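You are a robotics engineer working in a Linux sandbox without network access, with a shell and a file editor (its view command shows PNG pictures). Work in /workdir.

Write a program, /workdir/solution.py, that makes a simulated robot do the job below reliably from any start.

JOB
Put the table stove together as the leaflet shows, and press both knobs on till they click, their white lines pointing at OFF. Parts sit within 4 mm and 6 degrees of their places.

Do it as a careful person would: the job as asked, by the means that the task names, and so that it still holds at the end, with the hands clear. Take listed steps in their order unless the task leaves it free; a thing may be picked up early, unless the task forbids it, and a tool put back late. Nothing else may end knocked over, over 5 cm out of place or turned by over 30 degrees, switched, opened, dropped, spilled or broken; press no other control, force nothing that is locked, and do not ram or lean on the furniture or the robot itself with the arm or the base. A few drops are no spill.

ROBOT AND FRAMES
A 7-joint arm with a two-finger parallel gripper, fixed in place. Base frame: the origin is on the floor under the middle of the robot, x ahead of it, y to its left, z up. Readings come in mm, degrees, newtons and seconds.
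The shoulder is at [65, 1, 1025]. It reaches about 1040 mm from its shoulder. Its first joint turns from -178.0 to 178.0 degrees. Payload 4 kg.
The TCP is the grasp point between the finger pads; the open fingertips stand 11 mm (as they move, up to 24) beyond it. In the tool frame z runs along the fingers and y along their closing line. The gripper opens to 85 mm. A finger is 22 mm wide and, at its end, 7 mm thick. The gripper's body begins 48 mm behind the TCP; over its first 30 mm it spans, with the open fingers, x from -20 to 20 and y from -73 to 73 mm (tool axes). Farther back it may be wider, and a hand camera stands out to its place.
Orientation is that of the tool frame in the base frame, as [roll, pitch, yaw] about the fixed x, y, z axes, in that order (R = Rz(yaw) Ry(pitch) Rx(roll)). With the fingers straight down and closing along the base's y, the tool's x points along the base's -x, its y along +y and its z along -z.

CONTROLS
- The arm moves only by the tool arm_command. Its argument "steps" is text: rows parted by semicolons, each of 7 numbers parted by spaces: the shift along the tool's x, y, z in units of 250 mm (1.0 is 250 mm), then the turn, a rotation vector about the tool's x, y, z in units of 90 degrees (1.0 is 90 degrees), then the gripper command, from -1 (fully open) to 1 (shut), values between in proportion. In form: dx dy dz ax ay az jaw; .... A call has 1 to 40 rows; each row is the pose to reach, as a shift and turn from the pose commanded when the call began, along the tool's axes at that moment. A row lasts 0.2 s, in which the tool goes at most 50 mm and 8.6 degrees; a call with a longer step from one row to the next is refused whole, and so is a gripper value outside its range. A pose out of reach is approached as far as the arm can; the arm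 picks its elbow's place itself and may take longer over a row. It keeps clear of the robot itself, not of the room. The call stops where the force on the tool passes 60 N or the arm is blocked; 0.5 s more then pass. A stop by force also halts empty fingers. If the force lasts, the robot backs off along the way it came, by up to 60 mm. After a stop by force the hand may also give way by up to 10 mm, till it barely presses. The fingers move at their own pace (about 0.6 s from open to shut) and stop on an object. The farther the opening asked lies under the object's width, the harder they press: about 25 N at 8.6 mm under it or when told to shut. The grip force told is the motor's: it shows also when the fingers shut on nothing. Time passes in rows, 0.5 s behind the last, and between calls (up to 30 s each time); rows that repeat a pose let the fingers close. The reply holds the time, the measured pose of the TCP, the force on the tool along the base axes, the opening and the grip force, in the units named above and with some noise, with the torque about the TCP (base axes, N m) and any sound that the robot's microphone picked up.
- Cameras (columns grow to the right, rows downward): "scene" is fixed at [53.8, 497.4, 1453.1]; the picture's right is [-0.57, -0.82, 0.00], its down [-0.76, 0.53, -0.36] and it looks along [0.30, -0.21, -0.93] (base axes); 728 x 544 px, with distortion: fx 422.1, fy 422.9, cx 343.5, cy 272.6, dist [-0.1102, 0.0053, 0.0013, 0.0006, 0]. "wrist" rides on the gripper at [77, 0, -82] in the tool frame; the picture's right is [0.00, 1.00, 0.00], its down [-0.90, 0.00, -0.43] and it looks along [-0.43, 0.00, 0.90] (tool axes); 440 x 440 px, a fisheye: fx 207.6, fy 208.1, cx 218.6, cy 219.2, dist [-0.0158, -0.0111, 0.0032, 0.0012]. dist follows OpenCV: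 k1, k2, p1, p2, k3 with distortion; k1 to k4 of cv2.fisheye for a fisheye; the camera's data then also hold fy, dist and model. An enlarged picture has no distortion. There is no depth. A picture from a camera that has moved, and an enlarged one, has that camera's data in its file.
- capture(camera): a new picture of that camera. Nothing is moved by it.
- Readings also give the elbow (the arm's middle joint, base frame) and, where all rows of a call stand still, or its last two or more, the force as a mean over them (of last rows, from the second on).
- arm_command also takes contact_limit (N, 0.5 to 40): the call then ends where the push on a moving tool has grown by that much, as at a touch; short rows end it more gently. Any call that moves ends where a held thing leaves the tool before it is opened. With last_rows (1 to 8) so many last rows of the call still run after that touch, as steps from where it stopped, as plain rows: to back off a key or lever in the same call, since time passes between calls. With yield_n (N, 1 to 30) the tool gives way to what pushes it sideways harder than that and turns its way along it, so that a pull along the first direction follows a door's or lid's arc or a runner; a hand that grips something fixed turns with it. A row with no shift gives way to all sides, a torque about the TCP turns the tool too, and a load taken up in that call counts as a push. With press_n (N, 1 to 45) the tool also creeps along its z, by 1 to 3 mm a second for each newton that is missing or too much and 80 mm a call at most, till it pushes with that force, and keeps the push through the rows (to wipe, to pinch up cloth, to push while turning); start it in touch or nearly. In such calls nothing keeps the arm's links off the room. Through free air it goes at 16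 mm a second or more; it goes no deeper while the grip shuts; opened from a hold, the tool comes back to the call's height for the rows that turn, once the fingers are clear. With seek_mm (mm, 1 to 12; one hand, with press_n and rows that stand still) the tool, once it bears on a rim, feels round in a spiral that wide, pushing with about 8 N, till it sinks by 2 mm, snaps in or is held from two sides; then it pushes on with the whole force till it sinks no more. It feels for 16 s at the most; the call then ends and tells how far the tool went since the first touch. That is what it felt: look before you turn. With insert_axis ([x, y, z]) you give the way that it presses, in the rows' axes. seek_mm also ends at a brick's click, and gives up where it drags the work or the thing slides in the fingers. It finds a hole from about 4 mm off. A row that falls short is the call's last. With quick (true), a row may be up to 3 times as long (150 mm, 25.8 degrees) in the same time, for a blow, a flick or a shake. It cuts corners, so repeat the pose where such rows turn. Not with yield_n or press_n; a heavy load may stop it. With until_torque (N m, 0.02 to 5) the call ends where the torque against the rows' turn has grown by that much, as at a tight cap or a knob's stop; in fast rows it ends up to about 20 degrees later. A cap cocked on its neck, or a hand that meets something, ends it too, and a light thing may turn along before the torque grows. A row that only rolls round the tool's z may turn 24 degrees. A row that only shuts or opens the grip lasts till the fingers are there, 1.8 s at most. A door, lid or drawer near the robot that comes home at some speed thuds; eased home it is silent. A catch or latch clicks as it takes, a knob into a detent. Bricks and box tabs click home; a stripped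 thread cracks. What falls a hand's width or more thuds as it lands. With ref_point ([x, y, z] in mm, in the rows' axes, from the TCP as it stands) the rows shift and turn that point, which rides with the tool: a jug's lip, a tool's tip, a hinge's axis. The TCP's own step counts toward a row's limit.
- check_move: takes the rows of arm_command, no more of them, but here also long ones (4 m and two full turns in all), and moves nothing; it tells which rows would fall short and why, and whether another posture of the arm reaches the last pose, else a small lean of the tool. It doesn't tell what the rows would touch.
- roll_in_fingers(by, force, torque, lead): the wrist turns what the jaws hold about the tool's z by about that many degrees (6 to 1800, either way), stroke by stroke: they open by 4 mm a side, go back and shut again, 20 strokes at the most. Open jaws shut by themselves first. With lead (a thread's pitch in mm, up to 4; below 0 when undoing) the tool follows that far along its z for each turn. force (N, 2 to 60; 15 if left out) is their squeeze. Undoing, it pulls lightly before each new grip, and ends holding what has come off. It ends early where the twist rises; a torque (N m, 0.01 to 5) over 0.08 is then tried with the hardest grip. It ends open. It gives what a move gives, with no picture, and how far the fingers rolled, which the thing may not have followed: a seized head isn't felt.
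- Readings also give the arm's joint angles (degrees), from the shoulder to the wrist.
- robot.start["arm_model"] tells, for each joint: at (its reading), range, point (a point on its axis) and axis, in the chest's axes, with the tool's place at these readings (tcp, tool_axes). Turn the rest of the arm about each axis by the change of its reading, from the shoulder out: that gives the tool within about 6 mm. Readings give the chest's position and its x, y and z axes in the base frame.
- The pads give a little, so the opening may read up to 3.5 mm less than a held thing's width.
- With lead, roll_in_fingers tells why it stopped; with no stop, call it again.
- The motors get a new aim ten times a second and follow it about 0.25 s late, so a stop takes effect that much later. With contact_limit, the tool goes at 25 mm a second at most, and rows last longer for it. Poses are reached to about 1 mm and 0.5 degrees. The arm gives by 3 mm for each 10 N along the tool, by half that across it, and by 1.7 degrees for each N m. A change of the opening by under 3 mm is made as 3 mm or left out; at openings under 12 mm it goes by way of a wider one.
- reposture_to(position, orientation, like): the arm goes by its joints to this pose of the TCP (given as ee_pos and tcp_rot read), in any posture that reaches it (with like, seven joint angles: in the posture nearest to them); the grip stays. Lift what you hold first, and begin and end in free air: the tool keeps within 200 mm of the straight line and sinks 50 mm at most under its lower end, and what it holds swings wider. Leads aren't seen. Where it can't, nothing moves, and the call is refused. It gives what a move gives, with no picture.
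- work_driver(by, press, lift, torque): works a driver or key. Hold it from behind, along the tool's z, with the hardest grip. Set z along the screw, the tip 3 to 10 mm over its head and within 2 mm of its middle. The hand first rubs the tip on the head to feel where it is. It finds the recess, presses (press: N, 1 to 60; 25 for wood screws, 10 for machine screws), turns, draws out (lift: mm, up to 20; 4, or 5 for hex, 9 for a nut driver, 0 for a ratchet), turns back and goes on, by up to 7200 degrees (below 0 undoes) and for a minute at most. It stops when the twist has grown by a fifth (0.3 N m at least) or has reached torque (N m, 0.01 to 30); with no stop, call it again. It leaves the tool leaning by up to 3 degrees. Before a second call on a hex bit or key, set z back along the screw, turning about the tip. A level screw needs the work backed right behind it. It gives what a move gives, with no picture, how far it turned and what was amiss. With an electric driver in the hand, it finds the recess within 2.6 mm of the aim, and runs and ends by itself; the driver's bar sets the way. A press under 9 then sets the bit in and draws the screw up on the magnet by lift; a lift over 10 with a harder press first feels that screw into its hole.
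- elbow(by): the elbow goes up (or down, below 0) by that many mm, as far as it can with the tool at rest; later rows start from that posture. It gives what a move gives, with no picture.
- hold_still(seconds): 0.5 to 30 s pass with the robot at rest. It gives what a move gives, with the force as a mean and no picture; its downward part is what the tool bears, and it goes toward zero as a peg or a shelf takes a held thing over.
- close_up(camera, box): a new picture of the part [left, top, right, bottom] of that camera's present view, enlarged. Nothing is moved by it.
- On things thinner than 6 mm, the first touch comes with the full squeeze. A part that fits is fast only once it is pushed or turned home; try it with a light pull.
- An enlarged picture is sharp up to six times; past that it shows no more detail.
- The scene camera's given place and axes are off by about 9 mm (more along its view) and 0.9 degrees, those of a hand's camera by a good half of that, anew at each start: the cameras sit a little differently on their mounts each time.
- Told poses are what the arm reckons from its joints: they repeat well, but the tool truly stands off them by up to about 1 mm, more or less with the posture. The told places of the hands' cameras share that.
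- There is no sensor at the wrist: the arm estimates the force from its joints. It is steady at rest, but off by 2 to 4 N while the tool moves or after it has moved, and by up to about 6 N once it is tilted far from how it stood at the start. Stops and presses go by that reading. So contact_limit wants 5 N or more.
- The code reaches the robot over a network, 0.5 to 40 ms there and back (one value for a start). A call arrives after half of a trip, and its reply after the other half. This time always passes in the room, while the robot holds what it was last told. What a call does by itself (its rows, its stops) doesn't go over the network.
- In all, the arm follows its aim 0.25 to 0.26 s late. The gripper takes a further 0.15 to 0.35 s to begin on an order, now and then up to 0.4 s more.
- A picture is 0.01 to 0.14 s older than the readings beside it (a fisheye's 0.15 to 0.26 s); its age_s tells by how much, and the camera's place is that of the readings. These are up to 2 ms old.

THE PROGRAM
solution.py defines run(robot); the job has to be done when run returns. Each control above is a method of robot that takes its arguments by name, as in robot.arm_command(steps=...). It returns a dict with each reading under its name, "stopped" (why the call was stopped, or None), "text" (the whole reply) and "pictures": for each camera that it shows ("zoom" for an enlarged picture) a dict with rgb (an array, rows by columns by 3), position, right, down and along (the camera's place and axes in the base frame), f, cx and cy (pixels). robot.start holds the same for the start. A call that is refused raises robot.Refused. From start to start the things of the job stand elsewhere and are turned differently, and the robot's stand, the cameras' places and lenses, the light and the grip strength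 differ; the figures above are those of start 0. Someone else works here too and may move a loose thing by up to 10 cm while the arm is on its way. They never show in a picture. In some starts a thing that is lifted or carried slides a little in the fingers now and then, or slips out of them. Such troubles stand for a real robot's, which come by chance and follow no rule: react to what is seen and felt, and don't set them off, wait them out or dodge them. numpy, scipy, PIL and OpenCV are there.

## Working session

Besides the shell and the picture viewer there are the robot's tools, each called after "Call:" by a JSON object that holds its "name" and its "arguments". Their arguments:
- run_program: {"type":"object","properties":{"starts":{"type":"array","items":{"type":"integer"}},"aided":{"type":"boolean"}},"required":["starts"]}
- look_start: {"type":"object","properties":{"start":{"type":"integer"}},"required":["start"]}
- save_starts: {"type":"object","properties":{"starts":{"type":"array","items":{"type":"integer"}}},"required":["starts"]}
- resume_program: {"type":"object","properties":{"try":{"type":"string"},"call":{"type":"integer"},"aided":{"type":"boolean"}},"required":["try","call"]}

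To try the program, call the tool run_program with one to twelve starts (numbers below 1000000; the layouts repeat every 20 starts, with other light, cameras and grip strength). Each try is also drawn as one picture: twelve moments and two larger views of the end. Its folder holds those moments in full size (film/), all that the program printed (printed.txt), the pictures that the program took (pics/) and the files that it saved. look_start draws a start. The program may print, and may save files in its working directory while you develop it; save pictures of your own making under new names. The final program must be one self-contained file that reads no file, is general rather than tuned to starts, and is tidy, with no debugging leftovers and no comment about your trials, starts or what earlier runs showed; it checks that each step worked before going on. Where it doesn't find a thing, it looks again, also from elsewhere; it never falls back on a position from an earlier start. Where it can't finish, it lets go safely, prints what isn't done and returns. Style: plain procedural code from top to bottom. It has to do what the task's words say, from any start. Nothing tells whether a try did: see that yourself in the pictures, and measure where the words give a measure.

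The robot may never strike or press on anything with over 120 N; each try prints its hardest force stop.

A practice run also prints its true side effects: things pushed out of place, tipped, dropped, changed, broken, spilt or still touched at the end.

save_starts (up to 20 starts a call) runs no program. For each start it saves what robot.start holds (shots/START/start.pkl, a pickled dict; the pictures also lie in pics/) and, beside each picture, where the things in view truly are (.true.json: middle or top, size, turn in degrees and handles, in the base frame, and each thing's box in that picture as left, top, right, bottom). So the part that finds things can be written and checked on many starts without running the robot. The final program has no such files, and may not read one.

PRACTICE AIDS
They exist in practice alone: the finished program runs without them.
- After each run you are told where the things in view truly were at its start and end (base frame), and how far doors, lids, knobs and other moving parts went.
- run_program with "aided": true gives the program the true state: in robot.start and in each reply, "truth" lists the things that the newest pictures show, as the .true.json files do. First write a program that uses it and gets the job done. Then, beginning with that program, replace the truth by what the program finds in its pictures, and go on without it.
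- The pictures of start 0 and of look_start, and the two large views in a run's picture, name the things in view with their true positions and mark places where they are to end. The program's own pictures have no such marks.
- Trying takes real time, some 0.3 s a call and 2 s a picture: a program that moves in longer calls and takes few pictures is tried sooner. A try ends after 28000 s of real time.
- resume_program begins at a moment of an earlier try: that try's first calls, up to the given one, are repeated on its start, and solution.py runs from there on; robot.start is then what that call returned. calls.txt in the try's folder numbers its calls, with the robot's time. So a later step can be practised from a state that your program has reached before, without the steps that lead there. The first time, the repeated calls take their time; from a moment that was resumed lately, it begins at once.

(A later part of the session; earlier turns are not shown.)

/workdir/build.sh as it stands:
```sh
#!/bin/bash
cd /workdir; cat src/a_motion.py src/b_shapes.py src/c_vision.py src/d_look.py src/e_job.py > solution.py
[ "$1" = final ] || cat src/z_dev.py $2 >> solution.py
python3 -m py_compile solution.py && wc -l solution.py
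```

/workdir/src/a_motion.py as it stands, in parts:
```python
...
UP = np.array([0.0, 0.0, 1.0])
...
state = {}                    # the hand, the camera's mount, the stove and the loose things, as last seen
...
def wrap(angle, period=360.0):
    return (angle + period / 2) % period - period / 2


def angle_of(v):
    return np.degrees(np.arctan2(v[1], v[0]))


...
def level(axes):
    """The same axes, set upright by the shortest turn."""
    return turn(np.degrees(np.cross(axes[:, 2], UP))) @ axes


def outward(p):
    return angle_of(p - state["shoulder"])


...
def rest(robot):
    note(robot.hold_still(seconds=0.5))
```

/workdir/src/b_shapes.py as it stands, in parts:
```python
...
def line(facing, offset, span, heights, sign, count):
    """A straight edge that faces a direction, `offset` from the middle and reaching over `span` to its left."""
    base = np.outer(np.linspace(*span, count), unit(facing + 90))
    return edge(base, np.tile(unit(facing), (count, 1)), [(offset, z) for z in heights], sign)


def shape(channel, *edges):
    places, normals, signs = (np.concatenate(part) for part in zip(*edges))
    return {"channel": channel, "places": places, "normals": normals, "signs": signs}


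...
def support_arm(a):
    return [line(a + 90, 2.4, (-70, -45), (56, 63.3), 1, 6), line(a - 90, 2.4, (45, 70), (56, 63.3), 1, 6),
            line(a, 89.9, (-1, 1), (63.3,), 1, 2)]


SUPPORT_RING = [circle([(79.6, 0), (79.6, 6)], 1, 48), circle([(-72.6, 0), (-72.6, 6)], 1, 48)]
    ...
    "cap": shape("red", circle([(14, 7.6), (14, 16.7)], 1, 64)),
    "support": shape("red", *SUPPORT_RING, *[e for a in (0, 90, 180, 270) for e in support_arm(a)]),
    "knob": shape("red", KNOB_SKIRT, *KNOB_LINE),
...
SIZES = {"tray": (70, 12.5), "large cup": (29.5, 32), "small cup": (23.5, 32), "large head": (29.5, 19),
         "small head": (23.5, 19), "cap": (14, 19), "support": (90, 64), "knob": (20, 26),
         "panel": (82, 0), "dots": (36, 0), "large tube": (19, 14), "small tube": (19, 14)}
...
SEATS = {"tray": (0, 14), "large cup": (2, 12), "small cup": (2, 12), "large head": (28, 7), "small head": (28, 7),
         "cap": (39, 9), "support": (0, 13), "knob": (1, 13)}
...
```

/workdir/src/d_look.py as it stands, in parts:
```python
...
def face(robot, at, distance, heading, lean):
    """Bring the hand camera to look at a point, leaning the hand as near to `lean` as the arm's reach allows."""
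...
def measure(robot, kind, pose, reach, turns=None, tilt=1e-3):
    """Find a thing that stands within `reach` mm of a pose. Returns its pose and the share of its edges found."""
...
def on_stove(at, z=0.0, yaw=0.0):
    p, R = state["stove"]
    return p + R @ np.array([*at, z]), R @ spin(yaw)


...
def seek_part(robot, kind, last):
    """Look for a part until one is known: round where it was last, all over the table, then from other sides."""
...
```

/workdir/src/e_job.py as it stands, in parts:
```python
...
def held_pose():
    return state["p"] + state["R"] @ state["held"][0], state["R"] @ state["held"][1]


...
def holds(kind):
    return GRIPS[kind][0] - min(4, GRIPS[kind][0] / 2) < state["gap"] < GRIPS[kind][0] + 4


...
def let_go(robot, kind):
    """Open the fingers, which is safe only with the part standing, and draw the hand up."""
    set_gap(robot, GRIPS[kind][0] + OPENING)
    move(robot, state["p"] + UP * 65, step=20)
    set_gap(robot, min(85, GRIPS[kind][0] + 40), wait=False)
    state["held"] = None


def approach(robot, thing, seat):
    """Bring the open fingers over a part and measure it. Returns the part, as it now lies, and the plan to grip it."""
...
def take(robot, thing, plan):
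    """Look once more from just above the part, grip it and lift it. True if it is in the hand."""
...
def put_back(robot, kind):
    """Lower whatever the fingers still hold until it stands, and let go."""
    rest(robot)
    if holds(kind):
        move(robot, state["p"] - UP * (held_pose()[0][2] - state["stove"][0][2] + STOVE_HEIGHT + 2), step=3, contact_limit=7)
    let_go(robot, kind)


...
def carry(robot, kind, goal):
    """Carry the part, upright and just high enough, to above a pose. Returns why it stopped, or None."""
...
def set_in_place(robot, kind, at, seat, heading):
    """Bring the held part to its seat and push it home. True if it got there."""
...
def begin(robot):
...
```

```bash
cd /workdir && cat src/e_job.py src/z_dev.py
```

```text
# ---------------------------------------------------------------- choosing a grip

def posts(things):
    """Upright cylinders (x, y, top, radius) that enclose some things and what stands out of the stove."""
    rows = [[*on_stove(at, z)[0], radius] for at, z, radius in STOVE_POSTS]
    for thing in things:
        (p, R), (radius, height) = thing["pose"], SIZES[thing["kind"]]
        if thing["kind"] == "support":
            rows += [[*(p + R @ unit(a) * r + UP * height), 13] for a in (0, 90, 180, 270) for r in (53, 78)]
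            radius, height = 80, 6
        rows.append([*(p + UP * height), radius])
    return np.array(rows)


def hand_points(gap):
    """Points on the outside of the fingers, the gripper, the wrist and the camera, in tool axes."""
    tip, half = tip_length(gap), gap / 2
    slices = [(-11, 11, half + 7, tip), (-11, 11, half + 11, tip - 12), (-11, 11, half + 16, tip - 25),
              (-19, 19, half + 32, tip - 40), (-20, 20, half + 32, -55), (-40, 40, 40, -78), (-45, 45, 45, -160),
              (-55, 55, 55, -310), (50, 98, 22, -64)]
    return np.array([(x, y, z) for x0, x1, w, z in slices for x in (x0, (x0 + x1) / 2, x1) for y in (-w, 0, w)])


def crowding(points, obstacles, bounds):
    """By how much points come closer than is comfortable to obstacles, the stove or the edge of the known space."""
    def distance(out):
        return np.linalg.norm(np.maximum(out, 0), axis=-1) + np.minimum(out.max(-1), 0)

    aside = np.linalg.norm(points[:, None, :2] - obstacles[:, :2], axis=2) - obstacles[:, 3]
    to_things = distance(np.stack([aside, points[:, None, 2] - obstacles[:, 2]], -1)).min()
    local = (points - state["stove"][0]) @ spin(state["away"] - 90)
    to_stove = distance(np.column_stack([abs(local[:, :2]) - STOVE_HALF, local[:, 2]])).min()
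    beyond = max(0, bounds[0] - local[:, 0].min(), local[:, 0].max() - bounds[1], local[:, 1].max() - bounds[2])
    return max(0, 12 - to_things) ** 2 / 4 + max(0, 14 - to_stove) ** 2 / 4 + beyond / 2


def grip_pose(kind, base, heading, lean):
    """The hand's pose when it holds a part whose base is here. A support is held by the arm nearest the wrist."""
    width, tips = GRIPS[kind]
    axes = hand_axes(heading, lean)
    if kind == "support":
        return base - unit(heading) * 54 + UP * 59 - axes[:, 2] * (tip_length(width) - 11), axes
    return base + UP * (tips + 11 * abs(np.sin(np.radians(lean)))) - axes[:, 2] * tip_length(width), axes


def plan_grip(thing, seat):
    """The heading and lean to take a part with, and the heading to set it down with."""
    kind, (base, R) = thing["kind"], thing["pose"]
    obstacles = posts([other for other in state["loose"] + state["placed"] if other is not thing])
    points = hand_points(GRIPS[kind][0] + OPENING)
    spots = [((other["pose"][0] - state["stove"][0]) @ spin(state["away"] - 90), SIZES[other["kind"]][0])
             for other in state["loose"] + [thing]]
    state["bounds"] = (min(state["bounds"][0], *(p[0] - r for p, r in spots)),
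                       max(state["bounds"][1], *(p[0] + r for p, r in spots)), state["bounds"][2])

    def cost(base, heading, lean, behind):
        p, axes = grip_pose(kind, base, heading, lean)
        twist = abs(wrap(heading - outward(p)))
        bounds = (*state["bounds"][:2], max(state["bounds"][2], behind))
        eye = {"position": p + axes @ state["camera at"] + UP * 20}
        hidden = behind_stove(eye, base + SIZES[kind][0] * np.array([unit(a) for a in range(0, 360, 45)])).mean()
        return (10 * (out_of_reach(p, axes) + out_of_reach(p + UP * 70, axes)) + 0.04 * twist + max(0, twist - 160)
                + 12 * hidden + crowding(p + points @ axes.T, obstacles, bounds))

    yaw, seat_yaw = angle_of(R[:, 0]), angle_of(seat[1][:, 0])
    if kind == "knob":
        choices = [([yaw + a], [seat_yaw + a]) for a in (0, 180)]
    elif kind == "support":
        choices = [(yaw + np.arange(0, 360, 90), seat_yaw + np.arange(0, 360, 90))]
    else:
        choices = [(state["away"] + np.arange(-165, 166, 15), outward(seat[0]) + np.array([0, -30, 30]))]
    behind, plans = spots[-1][0][1] + spots[-1][1] + 30, []
    for lean in range(-12, 46, 3):
        for takes, sets in choices:
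            take = min((cost(base, heading, lean, behind), heading) for heading in takes)
            put = min((cost(seat[0], heading, lean, 0), heading) for heading in sets)
            plans.append((take[0] + put[0] + abs(lean), take[1], lean, put[1]))
    return min(plans)[1:]


# ---------------------------------------------------------------- taking a part

def held_pose():
    return state["p"] + state["R"] @ state["held"][0], state["R"] @ state["held"][1]


def set_held(pose):
    state["held"] = (pose[0] - state["p"]) @ state["R"], state["R"].T @ pose[1]


def hand_pose_for(pose):
    """Where the hand must be for the part that it holds to have this pose."""
    axes = pose[1] @ state["held"][1].T
    return pose[0] - axes @ state["held"][0], axes


def holds(kind):
    return GRIPS[kind][0] - min(4, GRIPS[kind][0] / 2) < state["gap"] < GRIPS[kind][0] + 4


def check_hold(robot, kind):
    """See how the part lies in the fingers, where it may have slid or swung. False if it is not there."""
    rest(robot)
    if not holds(kind):
        return False
    (p, R), axes = held_pose(), state["R"]
    view = look_at(robot, kind, (p, R), 10)
    pads = state["p"] + axes[:, 2] * (tip_length(state["gap"]) - 6)
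    swings = [turn(axes[:, 1] * a) for a in ((0,) if kind == "cap" else range(-12, 13, 2))]
    poses = [(pads + swing @ (p - pads), swing @ R @ spin(a)) for swing in swings for a in (-2.5, 0, 2.5)]
    pose = best_of(view, SHAPES[kind], poses, grid(7, 0.7) @ axes.T[[0, 2, 1]], 0.7)
    slack = (3, 2, 3, 1, 1 if kind == "cap" else 4, 3 if kind in TURNS else 1e-3)
    pose, quality = refine(view, SHAPES[kind], pose, slack, axes)
    if quality > 0.55:
        set_held(pose)
    return True


def let_go(robot, kind):
    """Open the fingers, which is safe only with the part standing, and draw the hand up."""
    set_gap(robot, GRIPS[kind][0] + OPENING)
    move(robot, state["p"] + UP * 65, step=20)
    set_gap(robot, min(85, GRIPS[kind][0] + 40), wait=False)
    state["held"] = None


def approach(robot, thing, seat):
    """Bring the open fingers over a part and measure it. Returns the part, as it now lies, and the plan to grip it."""
    kind = thing["kind"]
    heading, lean, _ = plan_grip(thing, seat)
    set_gap(robot, min(85, GRIPS[kind][0] + 40), wait=False)
    for _ in range(3):
        p, axes = grip_pose(kind, thing["pose"][0], heading, lean)
        if np.linalg.norm((p - state["p"])[:2]) < 25 and abs(wrap(heading - heading_of(state["R"]))) < 20:
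            move(robot, p + UP * 75, axes)
            rest(robot)
        else:
            travel(robot, p + UP * 75, axes)
        look_around(robot)
        pose, quality = measure(robot, kind, thing["pose"], 12, tilt=2)
        seen = {"kind": kind, "pose": pose, "score": quality}
        if quality < 0.65:
            state["loose"] = [other for other in state["loose"] if other["kind"] != kind or apart(other, thing)]
            return None, None
        thing = seen
        state["loose"] = [other for other in state["loose"] if apart(other, thing)] + [thing]
        plan = plan_grip(thing, seat)
        if abs(wrap(plan[0] - heading)) < 16 and abs(plan[1] - lean) < 7:
            return thing, plan
        heading, lean, _ = plan
    return None, None


def take(robot, thing, plan):
    """Look once more from just above the part, grip it and lift it. True if it is in the hand."""
    kind, (heading, lean, _) = thing["kind"], plan
    width, tips = GRIPS[kind]
    above = UP * (SIZES[kind][1] - tips + 9)
    p, axes = grip_pose(kind, thing["pose"][0], heading, lean)
    set_gap(robot, width + OPENING, wait=False)
    stopped = move(robot, p + above + UP * 20, axes, step=15) or move(robot, p + above, axes, step=10, contact_limit=10)
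    rest(robot)
    pose, quality = measure(robot, kind, thing["pose"], 4, turns=(-2, 0, 2), tilt=2)
    if stopped or quality < 0.6:
        move(robot, state["p"] + UP * 60, step=20)
        return False
    if kind in ("support", "knob"):
        heading += wrap(angle_of(pose[1][:, 0]) - heading, 90)
    p, axes = grip_pose(kind, pose[0], heading, lean)
    settle(robot, p + above, axes)
    move(robot, p, axes, step=3, contact_limit=8)
    if state["p"][2] > p[2] + 2.5:
        move(robot, state["p"] + UP * 60, step=20)
        return False
    settle(robot, p, axes, 0.6)
    set_gap(robot, 0)
    state["loose"] = [other for other in state["loose"] if other is not thing]
    set_held((pose[0] - axes[:, 1] * ((pose[0] - state["p"]) @ axes[:, 1]), pose[1]))
    if holds(kind) and not move(robot, state["p"] + UP * 20, step=10) and check_hold(robot, kind):
        return True
    put_back(robot, kind)
    return False


def put_back(robot, kind):
    """Lower whatever the fingers still hold until it stands, and let go."""
    rest(robot)
    if holds(kind):
        move(robot, state["p"] - UP * (held_pose()[0][2] - state["stove"][0][2] + STOVE_HEIGHT + 2), step=3, contact_limit=7)
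    let_go(robot, kind)


# ---------------------------------------------------------------- setting a part in its place

def carry(robot, kind, goal):
    """Carry the part, upright and just high enough, to above a pose. Returns why it stopped, or None."""
    p, R = held_pose()
    obstacles = posts(state["loose"] + state["placed"])
    path = np.linspace(p[:2], goal[0][:2], 40)
    gaps = np.linalg.norm(path[:, None] - obstacles[:, :2], axis=2).min(0) - obstacles[:, 3] - SIZES[kind][0]
    swings = kind == "support"
    z = max(state["stove"][0][2] + 14, *obstacles[gaps < (120 if swings else 25), 2], goal[0][2]) + (26 if swings else 16)
    return (move(robot, *hand_pose_for((np.array([*p[:2], z]), level(R))), step=20)
            or move(robot, *hand_pose_for((np.array([*goal[0][:2], z]), goal[1])), step=30))


def aim(robot, kind, at, seat, heading):
    """Carry the part up to its seat and measure what it goes on. Returns the seat as seen, or None."""
    mark, z = GOES_ON[kind]
    mark = f"{'large' if at == LARGE_BURNER else 'small'} tube" if mark == "tube" else mark
    back = 0 if kind == "support" else SIZES[kind][0] + min(SIZES[mark][0], 30) + 8
    R = level(held_pose()[1])
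    R = spin(heading - heading_of(state["R"])) @ R
    if kind in ("support", "knob"):
        R = spin(wrap(angle_of(seat[1][:, 0]) - angle_of(R[:, 0]), 90)) @ R
    for further in (0, 25):
        if carry(robot, kind, (seat[0] - unit(heading) * (back + further), R)) or not check_hold(robot, kind):
            return None
        (p, _), quality = measure(robot, mark, on_stove(at, z), 6 + further)
        if quality > 0.6:
            return p + UP * (SEATS[kind][0] - z), R
    return None


def lower(robot, kind, seat):
    """Set the part down on its seat until it touches. Returns how far above the seat it came to a stop."""
    hover = seat[0] + UP * (SEATS[kind][1] + 4), seat[1]
    p, axes = hand_pose_for(hover)
    over = np.array([*p[:2], max(p[2], state["p"][2])])
    if move(robot, over, axes, step=20) or move(robot, p, axes, step=8, contact_limit=10) or settle(robot, p, axes):
        return None
    for _ in range(2):
        move(robot, p - UP * (SEATS[kind][1] + 9), axes, step=1.5, contact_limit=6)
        if not holds(kind):
            return None
        if held_pose()[0][2] - seat[0][2] < SEATED:
            break
    return held_pose()[0][2] - seat[0][2]


def feel_for_seat(robot):
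    """Let the part feel its way from a rim into its seat."""
    down = [float(v) for v in -UP @ state["R"]]
    send(robot, [(state["p"], state["R"])] * 3, press_n=10, seek_mm=3, insert_axis=down)


def press_home(robot):
    """Push straight down, harder and harder, until a click is heard; then ease off."""
    rest(robot)
    for _ in range(14):
        reply = send(robot, [(state["p"] - UP * 1.5, state["R"])] * 3)
        clicked = any(sound in reply["text"].partition("heard")[2] for sound in ("snap", "click"))
        if clicked or reply["stopped"] or state["force"][2] > 42:
            break
    send(robot, [(state["p"] + UP * 0.25 * max(state["force"][2] - 4, 0), state["R"])] * 2)
    return clicked


def set_in_place(robot, kind, at, seat, heading):
    """Bring the held part to its seat and push it home. True if it got there."""
    for _ in range(3):
        goal = aim(robot, kind, at, seat, heading)
        if goal is None:
            return False
        R = level(held_pose()[1])
        goal = goal[0], spin(wrap(angle_of(goal[1][:, 0]) - angle_of(R[:, 0]))) @ R
        height = lower(robot, kind, goal)
        if height is not None and height > SEATED and check_hold(robot, kind) and held_pose()[0][2] - goal[0][2] > SEATED:
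            feel_for_seat(robot)
        if not holds(kind):
            return False
        if held_pose()[0][2] - goal[0][2] < SEATED and (kind != "knob" or press_home(robot)):
            return True
        move(robot, state["p"] + UP * (SEATS[kind][1] + 6), step=5)
    return False


def inspect(robot, kind, seat):
    """Measure the part on the stove. Returns it, if it is seen, and whether it sits as it should."""
    rest(robot)
    pose, quality = measure(robot, kind, seat, 8, turns=None if "head" in kind else (-6, -3, 0, 3, 6), tilt=3)
    if quality < 0.45:
        return None, False
    off = pose[0] - seat[0]
    tilt = np.degrees(np.arccos(min(1, pose[1][2, 2])))
    yaw = wrap(angle_of(pose[1][:, 0]) - angle_of(seat[1][:, 0]), 90) if kind in ("support", "knob") else 0
    fits = np.linalg.norm(off[:2]) < 3.6 and abs(off[2]) < 3.5 and tilt < 4 and abs(yaw) < 5
    return {"kind": kind, "pose": pose, "score": quality}, fits


# ---------------------------------------------------------------- the job

def fit_part(robot, kind, at, count):
    """Put one of the `count` loose parts of a kind in its place. True once it is seen to sit there."""
    last = None
    for _ in range(7):
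        seat = on_stove(at, SEATS[kind][0], {"support": 45, "knob": 90}.get(kind, 0))
        choice = seek_part(robot, kind, last)[:count]
        if not choice:
            return False
        thing = min(choice, key=lambda thing: np.linalg.norm(thing["pose"][0] - seat[0]))
        last = origin = thing["pose"][0]
        thing, plan = approach(robot, thing, seat)
        if thing is None or not take(robot, thing, plan):
            continue
        taken = held_pose()
        if set_in_place(robot, kind, at, seat, plan[2]):
            let_go(robot, kind)
            thing, fits = inspect(robot, kind, seat)
            if fits:
                state["placed"].append(thing)
                return True
            state["loose"] += [thing] if thing else []
            last = seat[0]
        else:
            last = held_pose()[0]
            if holds(kind) and not carry(robot, kind, (origin, level(taken[1]))):
                last = origin
            put_back(robot, kind)
    return False


def begin(robot):
    note(robot.start)
    lens = robot.start["pictures"]["wrist"]
    chest = np.array(robot.start["chest position"])
    first, second = robot.start["arm_model"]["point"][:2]
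    state.update({"shoulder": chest + [first[0], first[1], second[2]], "jaw": -1.0, "held": None,
                  "lens": lens, "mount": np.zeros(6), "camera at": (lens["position"] - state["p"]) @ state["R"],
                  "camera axes": state["R"].T @ np.column_stack([lens["right"], lens["down"], lens["along"]]),
                  "loose": [], "placed": [], "bounds": (-STOVE_HALF[0] - 60, STOVE_HALF[0] + 60, STOVE_HALF[1] + 45)})


def run(robot):
    begin(robot)
    if not (find_stove(robot) and calibrate(robot)):
        print("Not done: the stove was not found; nothing has been put on it.")
        return
    for spot in SURVEY:
        look_down(robot, beside_stove(*spot, 0))
    steps = list(STEPS)
    while steps and fit_part(robot, *steps[0], [kind for kind, _ in steps].count(steps[0][0])):
        steps.pop(0)
    face(robot, beside_stove(0, -60, 0), 300, state["away"], 25)
    if steps:
        print("Not done:", ", ".join(kind for kind, _ in steps))
    else:
        print("The stove is put together, with both knobs at OFF.")


# ---- dev logging
import builtins, pickle, time, traceback
np.set_printoptions(precision=1, suppress=True, linewidth=200)
_L = open("log.txt", "a"); _D = [0]; _N = [0]; _T = [0.0]; _C = [0]
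def _log(*a): builtins.print(" " * _D[0] + f"[{_C[0]} p{_N[0]}]", *a, file=_L, flush=True)
def _f(v):
    if isinstance(v, dict) and "kind" in v: return f"<{v['kind']} {_f(v['pose'])} s{v['score']:.2f}>"
    if isinstance(v, tuple) and len(v) == 2 and getattr(v[1], "shape", 0) == (3, 3):
        return f"{v[0]}y{angle_of(v[1][:, 0]):.1f}t{np.degrees(np.arccos(min(1, abs(v[1][2, 2])))):.1f}"
    if isinstance(v, (tuple, list)): return "(" + " ".join(_f(x) for x in v) + ")"
    if isinstance(v, (float, np.floating)): return f"{v:.2f}"
    if isinstance(v, str): return v[:160]
    return str(v)
def _wrap(name, show=lambda a, k: _f([x for x in a[1:] if getattr(x, "shape", 0) != (3, 3)]), extra=lambda: "", enter=False):
    fn = globals()[name]
    def w(*a, **k):
        if enter: _log(">", name, show(a, k))
        _D[0] += 1
        try: r = fn(*a, **k)
        finally: _D[0] -= 1
        _log(name, "" if enter else show(a, k), "->", _f(r), extra()); return r
    globals()[name] = w
_hv = hand_view
def hand_view(picture):
    v = _hv(picture); _N[0] += 1
    pickle.dump({"told": {k: x for k, x in picture.items() if k != "rgb"}, "state": {k: x for k, x in state.items() if k != "lens"}}, open(f"v{_N[0]:03d}.pkl", "wb"))
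    cv2.imwrite(f"v{_N[0]:03d}.jpg", picture["rgb"][..., ::-1], [cv2.IMWRITE_JPEG_QUALITY, 96])
    return v
_rf = refine
def refine(view, model, pose, *a):
    r = _rf(view, model, pose, *a); state["q"] = r[1]; return r
_send = send
def send(robot, poses, **o):
    r = _send(robot, poses, **o)
    if (r["stopped"] and "contact_limit" not in o) or "heard" in r["text"] or "press_n" in o: _log("STOP" if r["stopped"] else "text", (r["stopped"] or "")[:200], r["text"].partition("heard")[2][:60], state["p"], state["force"], state["gap"])
    if not r['stopped'] and np.linalg.norm(state['p'] - poses[-1][0]) > 6 and 'press_n' not in o: _log('SHORT', poses[-1][0], state['p'], r['joint angles'], r['text'].partition('elbow')[2][25:200])
    builtins.print(_C[0], r['joint angles'], state['p'], file=open('joints.txt', 'a'))
    return r
_none = lambda a, k: ""
_wrap("fit_part", enter=True)
_wrap("see_stove", extra=lambda: _f(state["stove"]))
_wrap("calibrate", extra=lambda: f"{_f(state['stove'])} {np.round(state['mount'], 2).tolist()}")
_wrap("look_around", _none, lambda: " ".join(f"{t['kind']}{t['pose'][0][:2].round().astype(int).tolist()}{t['score']:.2f}" for t in state["loose"]))
_wrap("measure", lambda a, k: _f(a[1:4]))
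_wrap("plan_grip", _none)
_wrap("check_hold", _none, lambda: f"{state['held'][0]} tilt {np.degrees(np.cross(UP, held_pose()[1][:, 2]) @ state['R'])} q {state.get('q', 0):.2f} gap {state['gap']}")
_uw = unwind
def unwind(robot):
    q = state["joints"]; _uw(robot)
    if q != state["joints"]: _log("UNWOUND", q, state["joints"])
for _n in ("take", "set_in_place", "inspect", "put_back"): _wrap(_n, _none)
_wrap("lower", _none, lambda: f"{held_pose()[0]} F{state['force']}")
for _n in ("feel_for_seat", "press_home"): _wrap(_n, _none, lambda: f"{held_pose()[0]} F{state['force']}")
class _R:
    def __init__(s, r): s.r = r; s.start = r.start; s.Refused = r.Refused
    def __getattr__(s, n):
        def f(**k):
            _C[0] += 1; r = getattr(s.r, n)(**k); _T[0] = r.get("t", _T[0]); return r
        return f
_run = run
def run(robot):
    t0 = time.process_time()
    try: _run(_R(robot))
    except Exception: _log(traceback.format_exc()); print(traceback.format_exc()[-600:])
    _log("END", _T[0], "cpu", round(time.process_time() - t0))
```

```bash
cd /workdir && python3 - <<'E'
import re
p='src/b_shapes.py'; s=open(p).read()
s=s.replace('''    return [line(a + 90, 2.4, (-70, -45), (56, 63.3), 1, 6), line(a - 90, 2.4, (45, 70), (56, 63.3), 1, 6),
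            line(a, 89.9, (-1, 1), (63.3,), 1, 2)]
''','''    return [line(a + 90, 2.4, (-86, -45), (56, 63.3), 1, 8), line(a - 90, 2.4, (45, 86), (56, 63.3), 1, 8),
            line(a, 89.9, (-1, 1), (63.3,), 1, 3), line(a + 180, -42, (-1, 1), (56, 63.3), 1, 3)]
''')
s=s.replace('''shape("red", *SUPPORT_RING, *[e for a''','''shape("red", SUPPORT_RING[0], *[e for a''')
open(p,'w').write(s)
p='src/e_job.py'; s=open(p).read()
s=s.replace("if quality < 0.65:","if quality < 0.58:").replace("if stopped or quality < 0.6:","if stopped or quality < 0.55:")
open(p,'w').write(s)
E
./build.sh; cat dv.py; ls runs | tail -8; cat runs/011_start34/log.txt | tail -60 | cut -c1-220
```

```text
1063 solution.py
import pickle,glob,os,sys
exec(''.join(open('/workdir/src/'+f).read() for f in ['a_motion.py','b_shapes.py','c_vision.py','d_look.py','e_job.py']))
np.set_printoptions(precision=2,suppress=True,linewidth=170)
from mont import mont
def load(run,n):
    q=pickle.load(open(f'{run}/v{n:03d}.pkl','rb')); state.update(q['state']); t=q['told']; t['rgb']=cv2.imread(f'{run}/v{n:03d}.jpg')[...,::-1].copy(); return hand_view(t)
def draw(v,model,pose,z=1,im=None):
    if im is None: im=cv2.resize(v['rgb'][...,::-1],None,fx=z,fy=z,interpolation=cv2.INTER_CUBIC)
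    local,uv,ac,found,sc=match(v,model,pose,0.6)
    for u,f in zip(project(v,pose[0]+local@pose[1].T),found): cv2.circle(im,tuple(int(round(((a+.5)*z-.5)*16)) for a in u),16,(0,255,0) if f else (0,0,255),-1,cv2.LINE_AA,4)
    return im
if __name__=='__main__':
    fs=[]
    for a in sys.argv[2:]:
        if '_' in a: run='runs/'+a
        else: fs.append(f'{run}/v{int(a):03d}.jpg')
    mont(fs,'v/m.png',int(sys.argv[1]),440)
010_start2
010_start3
010_start6
010_start7
010_start8
011_start24
011_start34
012_start24
 [441 p105] put_back  -> None 
 [445 p106] look_around  -> None support[890, 331]0.75 knob[378, 403]0.74 knob[396, 288]0.70
 [445 p106] plan_grip  -> (51.00 33 91.35) 
 [449 p107] look_around  -> None knob[378, 403]0.74 support[890, 331]0.73 knob[396, 288]0.70
 [450 p108] measure (support [889.6 330.8 739.9]y51.0t0.0 12) -> ([889.6 330.  739.8]y51.5t0.3 0.82) 
 [450 p108] plan_grip  -> (51.50 33 91.35) 
  [454 p109] measure (support [889.6 330.  739.8]y51.5t0.3 4) -> ([889.4 330.  739.9]y51.5t0.4 0.83) 
  [464 p110] check_hold  -> True [13.3  0.9 92. ] tilt [0.  0.5 0. ] q 0.82 gap 5.0
 [464 p110] take  -> True 
  [468 p111] check_hold  -> True [12.9  0.4 91.6] tilt [0.1 0.1 0.1] q 0.80 gap 5.0
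  [469 p112] measure (tray [364.1 705.6 809.9]y-43.7t0.0 6) -> ([364.  705.9 810.3]y-43.7t0.0 0.71) 
  [471 p112] lower  -> None [365.  706.5 874.5] F[ 1.4  0.  -1.4]
  [476 p113] check_hold  -> True [12.5  0.2 91.5] tilt [ 0.  -0.2  0. ] q 0.80 gap 5.0
  [477 p114] measure (tray [364.1 705.6 809.9]y-43.7t0.0 6) -> ([363.8 705.8 810.1]y-43.7t0.0 0.69) 
  [479 p114] lower  -> None [363.2 707.2 874.2] F[1.3 0.8 0.2]
  [484 p115] check_hold  -> True [12.4 -0.  91.9] tilt [ 0.  -0.1  0. ] q 0.80 gap 5.0
  [485 p116] measure (tray [364.1 705.6 809.9]y-43.7t0.0 6) -> ([363.9 705.8 810.1]y-43.7t0.0 0.69) 
  [487 p116] lower  -> None [364.4 707.8 873.8] F[ 2.8  1.1 -1. ]
 [488 p116] set_in_place  -> False 
 [495 p116] put_back  -> None 
 [499 p117] look_around  -> None support[890, 335]0.74 knob[378, 403]0.74 knob[396, 288]0.70
 [499 p117] plan_grip  -> (51.00 36 91.35) 
 [503 p118] look_around  -> None knob[378, 403]0.74 support[889, 333]0.72 knob[396, 288]0.70
 [504 p119] measure (support [890.  334.7 739.9]y51.0t0.0 12) -> ([890.1 333.1 739.7]y51.6t0.3 0.79) 
 [504 p119] plan_grip  -> (51.64 36 91.35) 
  [508 p120] measure (support [890.1 333.1 739.7]y51.6t0.3 4) -> ([889.9 333.  739.9]y51.6t0.4 0.82) 
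  [519 p121] check_hold  -> True [ 9.8  0.5 92.4] tilt [-0.1  0.7 -0.1] q 0.81 gap 5.0
 [519 p121] take  -> True 
  [523 p122] check_hold  -> True [ 9.6 -0.1 92.4] tilt [0.3 0.  0.2] q 0.82 gap 5.0
  [524 p123] measure (tray [364.1 705.6 809.9]y-43.7t0.0 6) -> ([363.9 705.9 810.1]y-43.7t0.0 0.69) 
  [526 p123] lower  -> None [364.4 707.4 874. ] F[ 2.5  0.1 -1.7]
  [531 p124] check_hold  -> True [ 9.4  0.2 92.2] tilt [ 0.  -0.2  0. ] q 0.82 gap 5.0
  [532 p125] measure (tray [364.1 705.6 809.9]y-43.7t0.0 6) -> ([363.9 705.9 810.1]y-43.7t0.0 0.70) 
  [534 p125] lower  -> None [365.1 706.7 874.1] F[ 2.4 -1.5 -1.4]
  [539 p126] check_hold  -> True [ 9.4  0.2 92.2] tilt [ 0.  -0.1  0. ] q 0.82 gap 5.0
  [540 p127] measure (tray [364.1 705.6 809.9]y-43.7t0.0 6) -> ([363.8 705.8 809.8]y-43.7t0.0 0.69) 
  [542 p127] lower  -> None [364.2 707.4 874.2] F[ 2.   0.4 -1.9]
 [543 p127] set_in_place  -> False 
 [550 p127] put_back  -> None 
 [554 p128] look_around  -> None support[892, 338]0.75 knob[378, 403]0.74 knob[396, 288]0.70
 [554 p128] plan_grip  -> (51.00 36 91.35) 
 [558 p129] look_around  -> None knob[378, 403]0.74 support[891, 338]0.72 knob[396, 288]0.70
 [559 p130] measure (support [891.6 337.9 739.9]y51.0t0.0 12) -> ([891.4 337.3 739.6]y51.7t0.4 0.80) 
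 [559 p130] plan_grip  -> (51.74 36 91.35) 
  [563 p131] measure (support [891.4 337.3 739.6]y51.7t0.4 4) -> ([891.3 337.3 739.9]y51.8t0.8 0.84) 
  [571 p132] check_hold  -> True [ 9.5  0.6 92.7] tilt [0.  0.7 0. ] q 0.81 gap 5.0
 [571 p132] take  -> True 
  [575 p133] check_hold  -> True [ 9.3  0.3 92.2] tilt [-0.1 -0.  -0. ] q 0.80 gap 5.0
  [576 p134] measure (tray [364.1 705.6 809.9]y-43.7t0.0 6) -> ([363.9 705.7 810.4]y-43.7t0.0 0.69) 
  [578 p134] lower  -> None [364.8 707.1 874.2] F[-0.6 -0.4 -1.6]
  [583 p135] check_hold  -> True [ 9.4  0.1 92.1] tilt [ 0.2 -0.   0.1] q 0.82 gap 5.0
  [584 p136] measure (tray [364.1 705.6 809.9]y-43.7t0.0 6) -> ([364.  705.7 810. ]y-43.7t0.0 0.71) 
  [586 p136] lower  -> None [364.4 707.3 874.2] F[1.8 3.3 0.9]
  [591 p137] check_hold  -> True [ 9.4  0.3 92.1] tilt [ 0.1 -0.3  0.1] q 0.81 gap 5.0
  [592 p138] measure (tray [364.1 705.6 809.9]y-43.7t0.0 6) -> ([363.9 705.8 810.1]y-43.7t0.0 0.68) 
  [594 p138] lower  -> None [364.6 708.  874.1] F[ 1.8 -1.4 -1.9]
 [595 p138] set_in_place  -> False 
 [602 p138] put_back  -> None 
[602 p138] fit_part  -> False 
[605 p138] END 732.4 cpu 34
```

```bash
cd /workdir && python3 - <<'E'
p='src/e_job.py'; s=open(p).read()
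a=s.index('def inspect(robot'); b=s.index('def begin(robot')
s=s[:a]+'''def sits(kind, pose, seat):
    off = pose[0] - seat[0]
    tilt = np.degrees(np.arccos(min(1, pose[1][2, 2])))
    yaw = wrap(angle_of(pose[1][:, 0]) - angle_of(seat[1][:, 0]), {"support": 90, "knob": 360}.get(kind, 1))
    return np.linalg.norm(off[:2]) < 3.6 and abs(off[2]) < 3.5 and tilt < 4 and abs(yaw) < 5


def inspect(robot, kind, seat):
    """Measure the part at a seat, from other sides too if it seems amiss. Returns it, or None if it is not there."""
    radius, height = SIZES[kind]
    thing = None
    for twist in (None, 0, 50):
        if twist is None:
            rest(robot)
        else:
            face(robot, seat[0] + UP * height / 2, 190 + radius / 2, outward(seat[0]) + twist, 15)
        pose, quality = measure(robot, kind, seat, 8, turns=None if "head" in kind else (-6, -3, 0, 3, 6), tilt=3)
        if quality > 0.45:
            thing = {"kind": kind, "pose": pose, "score": quality}
            if sits(kind, pose, seat):
                break
    return thing


# ---------------------------------------------------------------- the job

def fit_part(robot, kind, at, count):
    """Put one of the `count` loose parts of a kind in its place. True once it is seen to sit there."""
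    seat = on_stove(at, SEATS[kind][0], {"support": 45, "knob": 90}.get(kind, 0))
    last = None
    for _ in range(7):
        choice = seek_part(robot, kind, last)[:count]
        if not choice:
            return False
        thing = min(choice, key=lambda thing: np.linalg.norm(thing["pose"][0] - seat[0]))
        last = thing["pose"][0]
        thing, plan = approach(robot, thing, seat)
        if thing is None or not take(robot, thing, plan):
            continue
        source = thing["pose"][0], level(held_pose()[1])
        if not set_in_place(robot, kind, at, seat, plan[2]) and holds(kind):
            carry(robot, kind, source)
            put_back(robot, kind)
            continue
        last = held_pose()[0]
        let_go(robot, kind)
        thing = inspect(robot, kind, seat)
        if thing and sits(kind, thing["pose"], seat):
            state["placed"].append(thing)
            return True
        state["loose"] += [thing] if thing else []
    return False


'''+s[b:]
open(p,'w').write(s)
E
./build.sh
```

```text
1072 solution.py
```

Call:
{"name": "run_program", "arguments": {"starts": [44,54,25,20,29,22,23,21]}}

```text
start 44: the program ran to its end; ended at 522 s after 459 calls; force stops 0; side effects: none; picture: runs/013_start44/film.png
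truly, at the start (base frame, mm): table stove middle [444.0, 446.0, 782.0], turned -46.0 degrees; drip tray middle [51.0, 601.0, 746.0], turned 122.0 degrees; large burner cup middle [153.0, 458.0, 756.0], turned 62.0 degrees; large burner head middle [243.0, 357.0, 749.0], turned -69.0 degrees; pan support middle [304.0, 848.0, 772.0], turned -39.0 degrees; drip tray middle [635.0, -26.0, 746.0], turned -27.0 degrees; small burner cup middle [440.0, 99.0, 756.0], turned 87.0 degrees; small burner head middle [368.0, 157.0, 749.0], turned -31.0 degrees; pan support middle [755.0, 168.0, 772.0], turned -30.0 degrees; simmer cap middle [189.0, 306.0, 749.0], turned -48.0 degrees; stove knob middle [236.0, 243.0, 753.0], turned 110.0 degrees; stove knob middle [320.0, 219.0, 753.0], turned -50.0 degrees
truly, at the end (base frame, mm): table stove middle [444.0, 446.0, 782.0], turned -46.0 degrees; drip tray middle [365.0, 572.0, 816.0], turned 98.0 degrees; large burner cup middle [365.0, 571.0, 828.0], turned 47.0 degrees; large burner head middle [365.0, 571.0, 847.0], turned -66.0 degrees; pan support middle [365.0, 572.0, 842.0], turned -47.0 degrees; drip tray middle [552.0, 377.0, 816.0], turned -19.0 degrees; small burner cup middle [553.0, 377.0, 828.0], turned 111.0 degrees; small burner head middle [553.0, 377.0, 847.0], turned -23.0 degrees; pan support middle [552.0, 377.0, 842.0], turned -46.0 degrees; simmer cap middle [365.0, 570.0, 858.0], turned -58.0 degrees; stove knob middle [400.0, 355.0, 824.0], turned -46.0 degrees; stove knob middle [337.0, 420.0, 824.0], turned -46.0 degrees
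The stove is put together, with both knobs at OFF.

start 54: the program ran to its end; ended at 642 s after 535 calls; force stops 0; side effects: none; picture: runs/013_start54/film.png
truly, at the start (base frame, mm): table stove middle [449.0, 584.0, 782.0], turned -44.0 degrees; drip tray middle [-20.0, 711.0, 746.0], turned -119.0 degrees; large burner cup middle [124.0, 550.0, 756.0], turned -142.0 degrees; large burner head middle [245.0, 485.0, 749.0], turned -50.0 degrees; pan support middle [165.0, 872.0, 772.0], turned -115.0 degrees; drip tray middle [710.0, 114.0, 746.0], turned -149.0 degrees; small burner cup middle [498.0, 228.0, 756.0], turned -157.0 degrees; small burner head middle [602.0, 250.0, 749.0], turned -14.0 degrees; pan support middle [886.0, 324.0, 772.0], turned 96.0 degrees; simmer cap middle [93.0, 612.0, 749.0], turned 56.0 degrees; stove knob middle [377.0, 403.0, 753.0], turned 127.0 degrees; stove knob middle [396.0, 287.0, 753.0], turned 155.0 degrees
truly, at the end (base frame, mm): table stove middle [449.0, 584.0, 782.0], turned -44.0 degrees; drip tray middle [365.0, 706.0, 816.0], turned -142.0 degrees; large burner cup middle [364.0, 706.0, 828.0], turned -154.0 degrees; large burner head middle [364.0, 706.0, 847.0], turned -60.0 degrees; pan support middle [364.0, 706.0, 842.0], turned -134.0 degrees; drip tray middle [560.0, 520.0, 816.0], turned -120.0 degrees; small burner cup middle [560.0, 520.0, 828.0], turned -140.0 degrees; small burner head middle [560.0, 520.0, 847.0], turned 14.0 degrees; pan support middle [560.0, 519.0, 842.0], turned 46.0 degrees; simmer cap middle [365.0, 707.0, 858.0], turned 30.0 degrees; stove knob middle [408.0, 491.0, 824.0], turned -43.0 degrees; stove knob middle [343.0, 553.0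, 824.0], turned -44.0 degrees
The stove is put together, with both knobs at OFF.

start 25: the program ran to its end; ended at 541 s after 461 calls; force stops 0; side effects: none; picture: runs/013_start25/film.png
truly, at the start (base frame, mm): table stove middle [592.0, 456.0, 782.0], turned 137.0 degrees; drip tray middle [121.0, 649.0, 746.0], turned -33.0 degrees; large burner cup middle [240.0, 503.0, 756.0], turned 66.0 degrees; large burner head middle [290.0, 417.0, 749.0], turned -65.0 degrees; pan support middle [375.0, 810.0, 772.0], turned 64.0 degrees; drip tray middle [767.0, 69.0, 746.0], turned -108.0 degrees; small burner cup middle [374.0, 279.0, 756.0], turned 137.0 degrees; small burner head middle [475.0, 197.0, 749.0], turned -91.0 degrees; pan support middle [927.0, 211.0, 772.0], turned 61.0 degrees; simmer cap middle [432.0, 308.0, 749.0], turned -138.0 degrees; stove knob middle [392.0, 378.0, 753.0], turned 130.0 degrees; stove knob middle [532.0, 246.0, 753.0], turned -60.0 degrees
truly, at the end (base frame, mm): table stove middle [592.0, 456.0, 782.0], turned 137.0 degrees; drip tray middle [480.0, 519.0, 816.0], turned -44.0 degrees; large burner cup middle [679.0, 336.0, 828.0], turned 18.0 degrees; large burner head middle [680.0, 336.0, 847.0], turned -100.0 degrees; pan support middle [480.0, 519.0, 842.0], turned 47.0 degrees; drip tray middle [679.0, 336.0, 816.0], turned -81.0 degrees; small burner cup middle [481.0, 519.0, 828.0], turned 143.0 degrees; small burner head middle [481.0, 519.0, 847.0], turned -72.0 degrees; pan support middle [680.0, 336.0, 842.0], turned 47.0 degrees; simmer cap middle [680.0, 336.0, 858.0], turned -145.0 degrees; stove knob middle [631.0, 549.0, 824.0], turned 138.0 degrees; stove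 knob middle [697.0, 488.0, 824.0], turned 138.0 degrees; stove leaflet middle [791.0, 670.0, 873.0], turned -53.0 degrees
The stove is put together, with both knobs at OFF.

start 20: the program ran to its end; ended at 523 s after 458 calls; force stops 0; side effects: none; picture: runs/013_start20/film.png
truly, at the start (base frame, mm): table stove middle [508.0, 479.0, 782.0], turned -46.0 degrees; drip tray middle [117.0, 695.0, 746.0], turned -61.0 degrees; large burner cup middle [173.0, 529.0, 756.0], turned 41.0 degrees; large burner head middle [257.0, 424.0, 749.0], turned -8.0 degrees; pan support middle [256.0, 853.0, 772.0], turned 63.0 degrees; drip tray middle [677.0, 94.0, 746.0], turned 42.0 degrees; small burner cup middle [504.0, 183.0, 756.0], turned 35.0 degrees; small burner head middle [433.0, 224.0, 749.0], turned -37.0 degrees; pan support middle [908.0, 300.0, 772.0], turned 52.0 degrees; simmer cap middle [286.0, 691.0, 749.0], turned -103.0 degrees; stove knob middle [328.0, 349.0, 753.0], turned 32.0 degrees; stove knob middle [393.0, 293.0, 753.0], turned 82.0 degrees
truly, at the end (base frame, mm): table stove middle [508.0, 479.0, 782.0], turned -46.0 degrees; drip tray middle [428.0, 604.0, 816.0], turned -92.0 degrees; large burner cup middle [427.0, 604.0, 828.0], turned 25.0 degrees; large burner head middle [427.0, 604.0, 847.0], turned -9.0 degrees; pan support middle [427.0, 604.0, 842.0], turned 45.0 degrees; drip tray middle [617.0, 412.0, 816.0], turned 66.0 degrees; small burner cup middle [617.0, 412.0, 828.0], turned 43.0 degrees; small burner head middle [617.0, 412.0, 847.0], turned -29.0 degrees; pan support middle [617.0, 411.0, 842.0], turned 44.0 degrees; simmer cap middle [428.0, 604.0, 858.0], turned -176.0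 degrees; stove knob middle [401.0, 453.0, 824.0], turned -46.0 degrees; stove knob middle [464.0, 388.0, 824.0], turned -45.0 degrees; stove leaflet middle [765.0, 670.0, 873.0], turned -48.0 degrees
The stove is put together, with both knobs at OFF.

start 29: the program ran to its end; ended at 534 s after 480 calls; force stops 0; side effects: none; picture: runs/013_start29/film.png
truly, at the start (base frame, mm): table stove middle [569.0, 458.0, 782.0], turned -46.0 degrees; drip tray middle [138.0, 674.0, 746.0], turned -101.0 degrees; large burner cup middle [233.0, 509.0, 756.0], turned -71.0 degrees; large burner head middle [330.0, 397.0, 749.0], turned -114.0 degrees; pan support middle [299.0, 844.0, 772.0], turned 82.0 degrees; drip tray middle [750.0, 89.0, 746.0], turned -23.0 degrees; small burner cup middle [538.0, 188.0, 756.0], turned -99.0 degrees; small burner head middle [852.0, 279.0, 749.0], turned 110.0 degrees; pan support middle [969.0, 194.0, 772.0], turned -32.0 degrees; simmer cap middle [305.0, 319.0, 749.0], turned -121.0 degrees; stove knob middle [381.0, 311.0, 753.0], turned -26.0 degrees; stove knob middle [450.0, 264.0, 753.0], turned -140.0 degrees
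truly, at the end (base frame, mm): table stove middle [569.0, 458.0, 782.0], turned -46.0 degrees; drip tray middle [490.0, 584.0, 816.0], turned -134.0 degrees; large burner cup middle [489.0, 585.0, 828.0], turned -89.0 degrees; large burner head middle [489.0, 585.0, 847.0], turned -119.0 degrees; pan support middle [490.0, 584.0, 842.0], turned 134.0 degrees; drip tray middle [677.0, 390.0, 816.0], turned -2.0 degrees; small burner cup middle [677.0, 391.0, 828.0], turned -93.0 degrees; small burner head middle [676.0, 391.0, 847.0], turned 84.0 degrees; pan support middle [681.0, 390.0, 842.0], turned -46.0 degrees; simmer cap middle [489.0, 585.0, 858.0], turned -115.0 degrees; stove knob middle [462.0, 433.0, 824.0], turned -46.0 degrees; stove knob middle [525.0, 368.0, 824.0], turned -46.0 degrees; stove leaflet middle [713.0, 708.0, 873.0], turned -44.0 degrees
The stove is put together, with both knobs at OFF.

start 22: the program ran to its end; ended at 538 s after 464 calls; force stops 0; side effects: none; picture: runs/013_start22/film.png
truly, at the start (base frame, mm): table stove middle [455.0, 521.0, 782.0], turned -52.0 degrees; drip tray middle [-27.0, 720.0, 746.0], turned -144.0 degrees; large burner cup middle [82.0, 563.0, 756.0], turned -86.0 degrees; large burner head middle [164.0, 476.0, 749.0], turned -63.0 degrees; pan support middle [214.0, 857.0, 772.0], turned -27.0 degrees; drip tray middle [631.0, 18.0, 746.0], turned -9.0 degrees; small burner cup middle [540.0, 133.0, 756.0], turned 158.0 degrees; small burner head middle [407.0, 263.0, 749.0], turned -45.0 degrees; pan support middle [828.0, 237.0, 772.0], turned 154.0 degrees; simmer cap middle [205.0, 413.0, 749.0], turned -61.0 degrees; stove knob middle [259.0, 345.0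, 753.0], turned -153.0 degrees; stove knob middle [329.0, 309.0, 753.0], turned -75.0 degrees
truly, at the end (base frame, mm): table stove middle [455.0, 521.0, 782.0], turned -52.0 degrees; drip tray middle [390.0, 654.0, 816.0], turned -150.0 degrees; large burner cup middle [390.0, 656.0, 828.0], turned -109.0 degrees; large burner head middle [390.0, 656.0, 847.0], turned -82.0 degrees; pan support middle [390.0, 655.0, 842.0], turned -53.0 degrees; drip tray middle [554.0, 441.0, 816.0], turned 12.0 degrees; small burner cup middle [554.0, 441.0, 828.0], turned -180.0 degrees; small burner head middle [555.0, 441.0, 847.0], turned -41.0 degrees; pan support middle [553.0, 441.0, 842.0], turned -142.0 degrees; simmer cap middle [391.0, 656.0, 858.0], turned -62.0 degrees; stove knob middle [345.0, 507.0, 824.0], turned -52.0 degrees; stove knob middle [400.0, 436.0, 824.0], turned -52.0 degrees; stove leaflet middle [674.0, 720.0, 873.0], turned -47.0 degrees
The stove is put together, with both knobs at OFF.

start 23: the program ran to its end; ended at 507 s after 466 calls; force stops 0; side effects: none; picture: runs/013_start23/film.png
truly, at the start (base frame, mm): table stove middle [452.0, 430.0, 782.0], turned -45.0 degrees; drip tray middle [74.0, 676.0, 746.0], turned -147.0 degrees; large burner cup middle [123.0, 487.0, 756.0], turned -61.0 degrees; large burner head middle [190.0, 425.0, 749.0], turned -56.0 degrees; pan support middle [243.0, 811.0, 772.0], turned 88.0 degrees; drip tray middle [674.0, 1.0, 746.0], turned -93.0 degrees; small burner cup middle [493.0, 81.0, 756.0], turned -113.0 degrees; small burner head middle [429.0, 171.0, 749.0], turned -118.0 degrees; pan support middle [895.0, 233.0, 772.0], turned -17.0 degrees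; simmer cap middle [329.0, 312.0, 749.0], turned -148.0 degrees; stove knob middle [241.0, 362.0, 753.0], turned -127.0 degrees; stove knob middle [335.0, 228.0, 753.0], turned -20.0 degrees
truly, at the end (base frame, mm): table stove middle [452.0, 430.0, 782.0], turned -45.0 degrees; drip tray middle [372.0, 557.0, 816.0], turned -142.0 degrees; large burner cup middle [370.0, 556.0, 828.0], turned -60.0 degrees; large burner head middle [370.0, 556.0, 847.0], turned -54.0 degrees; pan support middle [372.0, 557.0, 842.0], turned 134.0 degrees; drip tray middle [560.0, 363.0, 816.0], turned -69.0 degrees; small burner cup middle [560.0, 364.0, 828.0], turned -92.0 degrees; small burner head middle [559.0, 364.0, 847.0], turned -112.0 degrees; pan support middle [560.0, 364.0, 842.0], turned -45.0 degrees; simmer cap middle [371.0, 556.0, 858.0], turned -132.0 degrees; stove knob middle [345.0, 404.0, 824.0], turned -45.0 degrees; stove knob middle [408.0, 340.0, 824.0], turned -45.0 degrees
The stove is put together, with both knobs at OFF.

start 21: the program ran to its end; ended at 526 s after 471 calls; force stops 0; side effects: none; picture: runs/013_start21/film.png
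truly, at the start (base frame, mm): table stove middle [423.0, 499.0, 782.0], turned -40.0 degrees; drip tray middle [-18.0, 665.0, 746.0], turned -177.0 degrees; large burner cup middle [71.0, 495.0, 756.0], turned -31.0 degrees; large burner head middle [122.0, 425.0, 749.0], turned -42.0 degrees; pan support middle [190.0, 820.0, 772.0], turned 51.0 degrees; drip tray middle [604.0, 68.0, 746.0], turned 95.0 degrees; small burner cup middle [454.0, 123.0, 756.0], turned -146.0 degrees; small burner head middle [398.0, 235.0, 749.0], turned -29.0 degrees; pan support middle [754.0, 249.0, 772.0], turned -26.0 degrees; simmer cap middle [279.0, 329.0, 749.0], turned -105.0 degrees; stove knob middle [206.0, 382.0, 753.0], turned -58.0 degrees; stove knob middle [344.0, 288.0, 753.0], turned -70.0 degrees
truly, at the end (base frame, mm): table stove middle [423.0, 499.0, 782.0], turned -40.0 degrees; drip tray middle [329.0, 615.0, 816.0], turned -173.0 degrees; large burner cup middle [330.0, 616.0, 828.0], turned -60.0 degrees; large burner head middle [330.0, 616.0, 847.0], turned -39.0 degrees; pan support middle [330.0, 616.0, 842.0], turned 50.0 degrees; drip tray middle [538.0, 442.0, 816.0], turned 133.0 degrees; small burner cup middle [538.0, 444.0, 828.0], turned -127.0 degrees; small burner head middle [538.0, 444.0, 847.0], turned -22.0 degrees; pan support middle [539.0, 442.0, 842.0], turned -39.0 degrees; simmer cap middle [330.0, 616.0, 858.0], turned -88.0 degrees; stove knob middle [319.0, 462.0, 824.0], turned -39.0 degrees; stove knob middle [389.0, 404.0, 824.0], turned -39.0 degrees; stove leaflet middle [596.0, 758.0, 873.0], turned -47.0 degrees
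The stove is put together, with both knobs at OFF.
```

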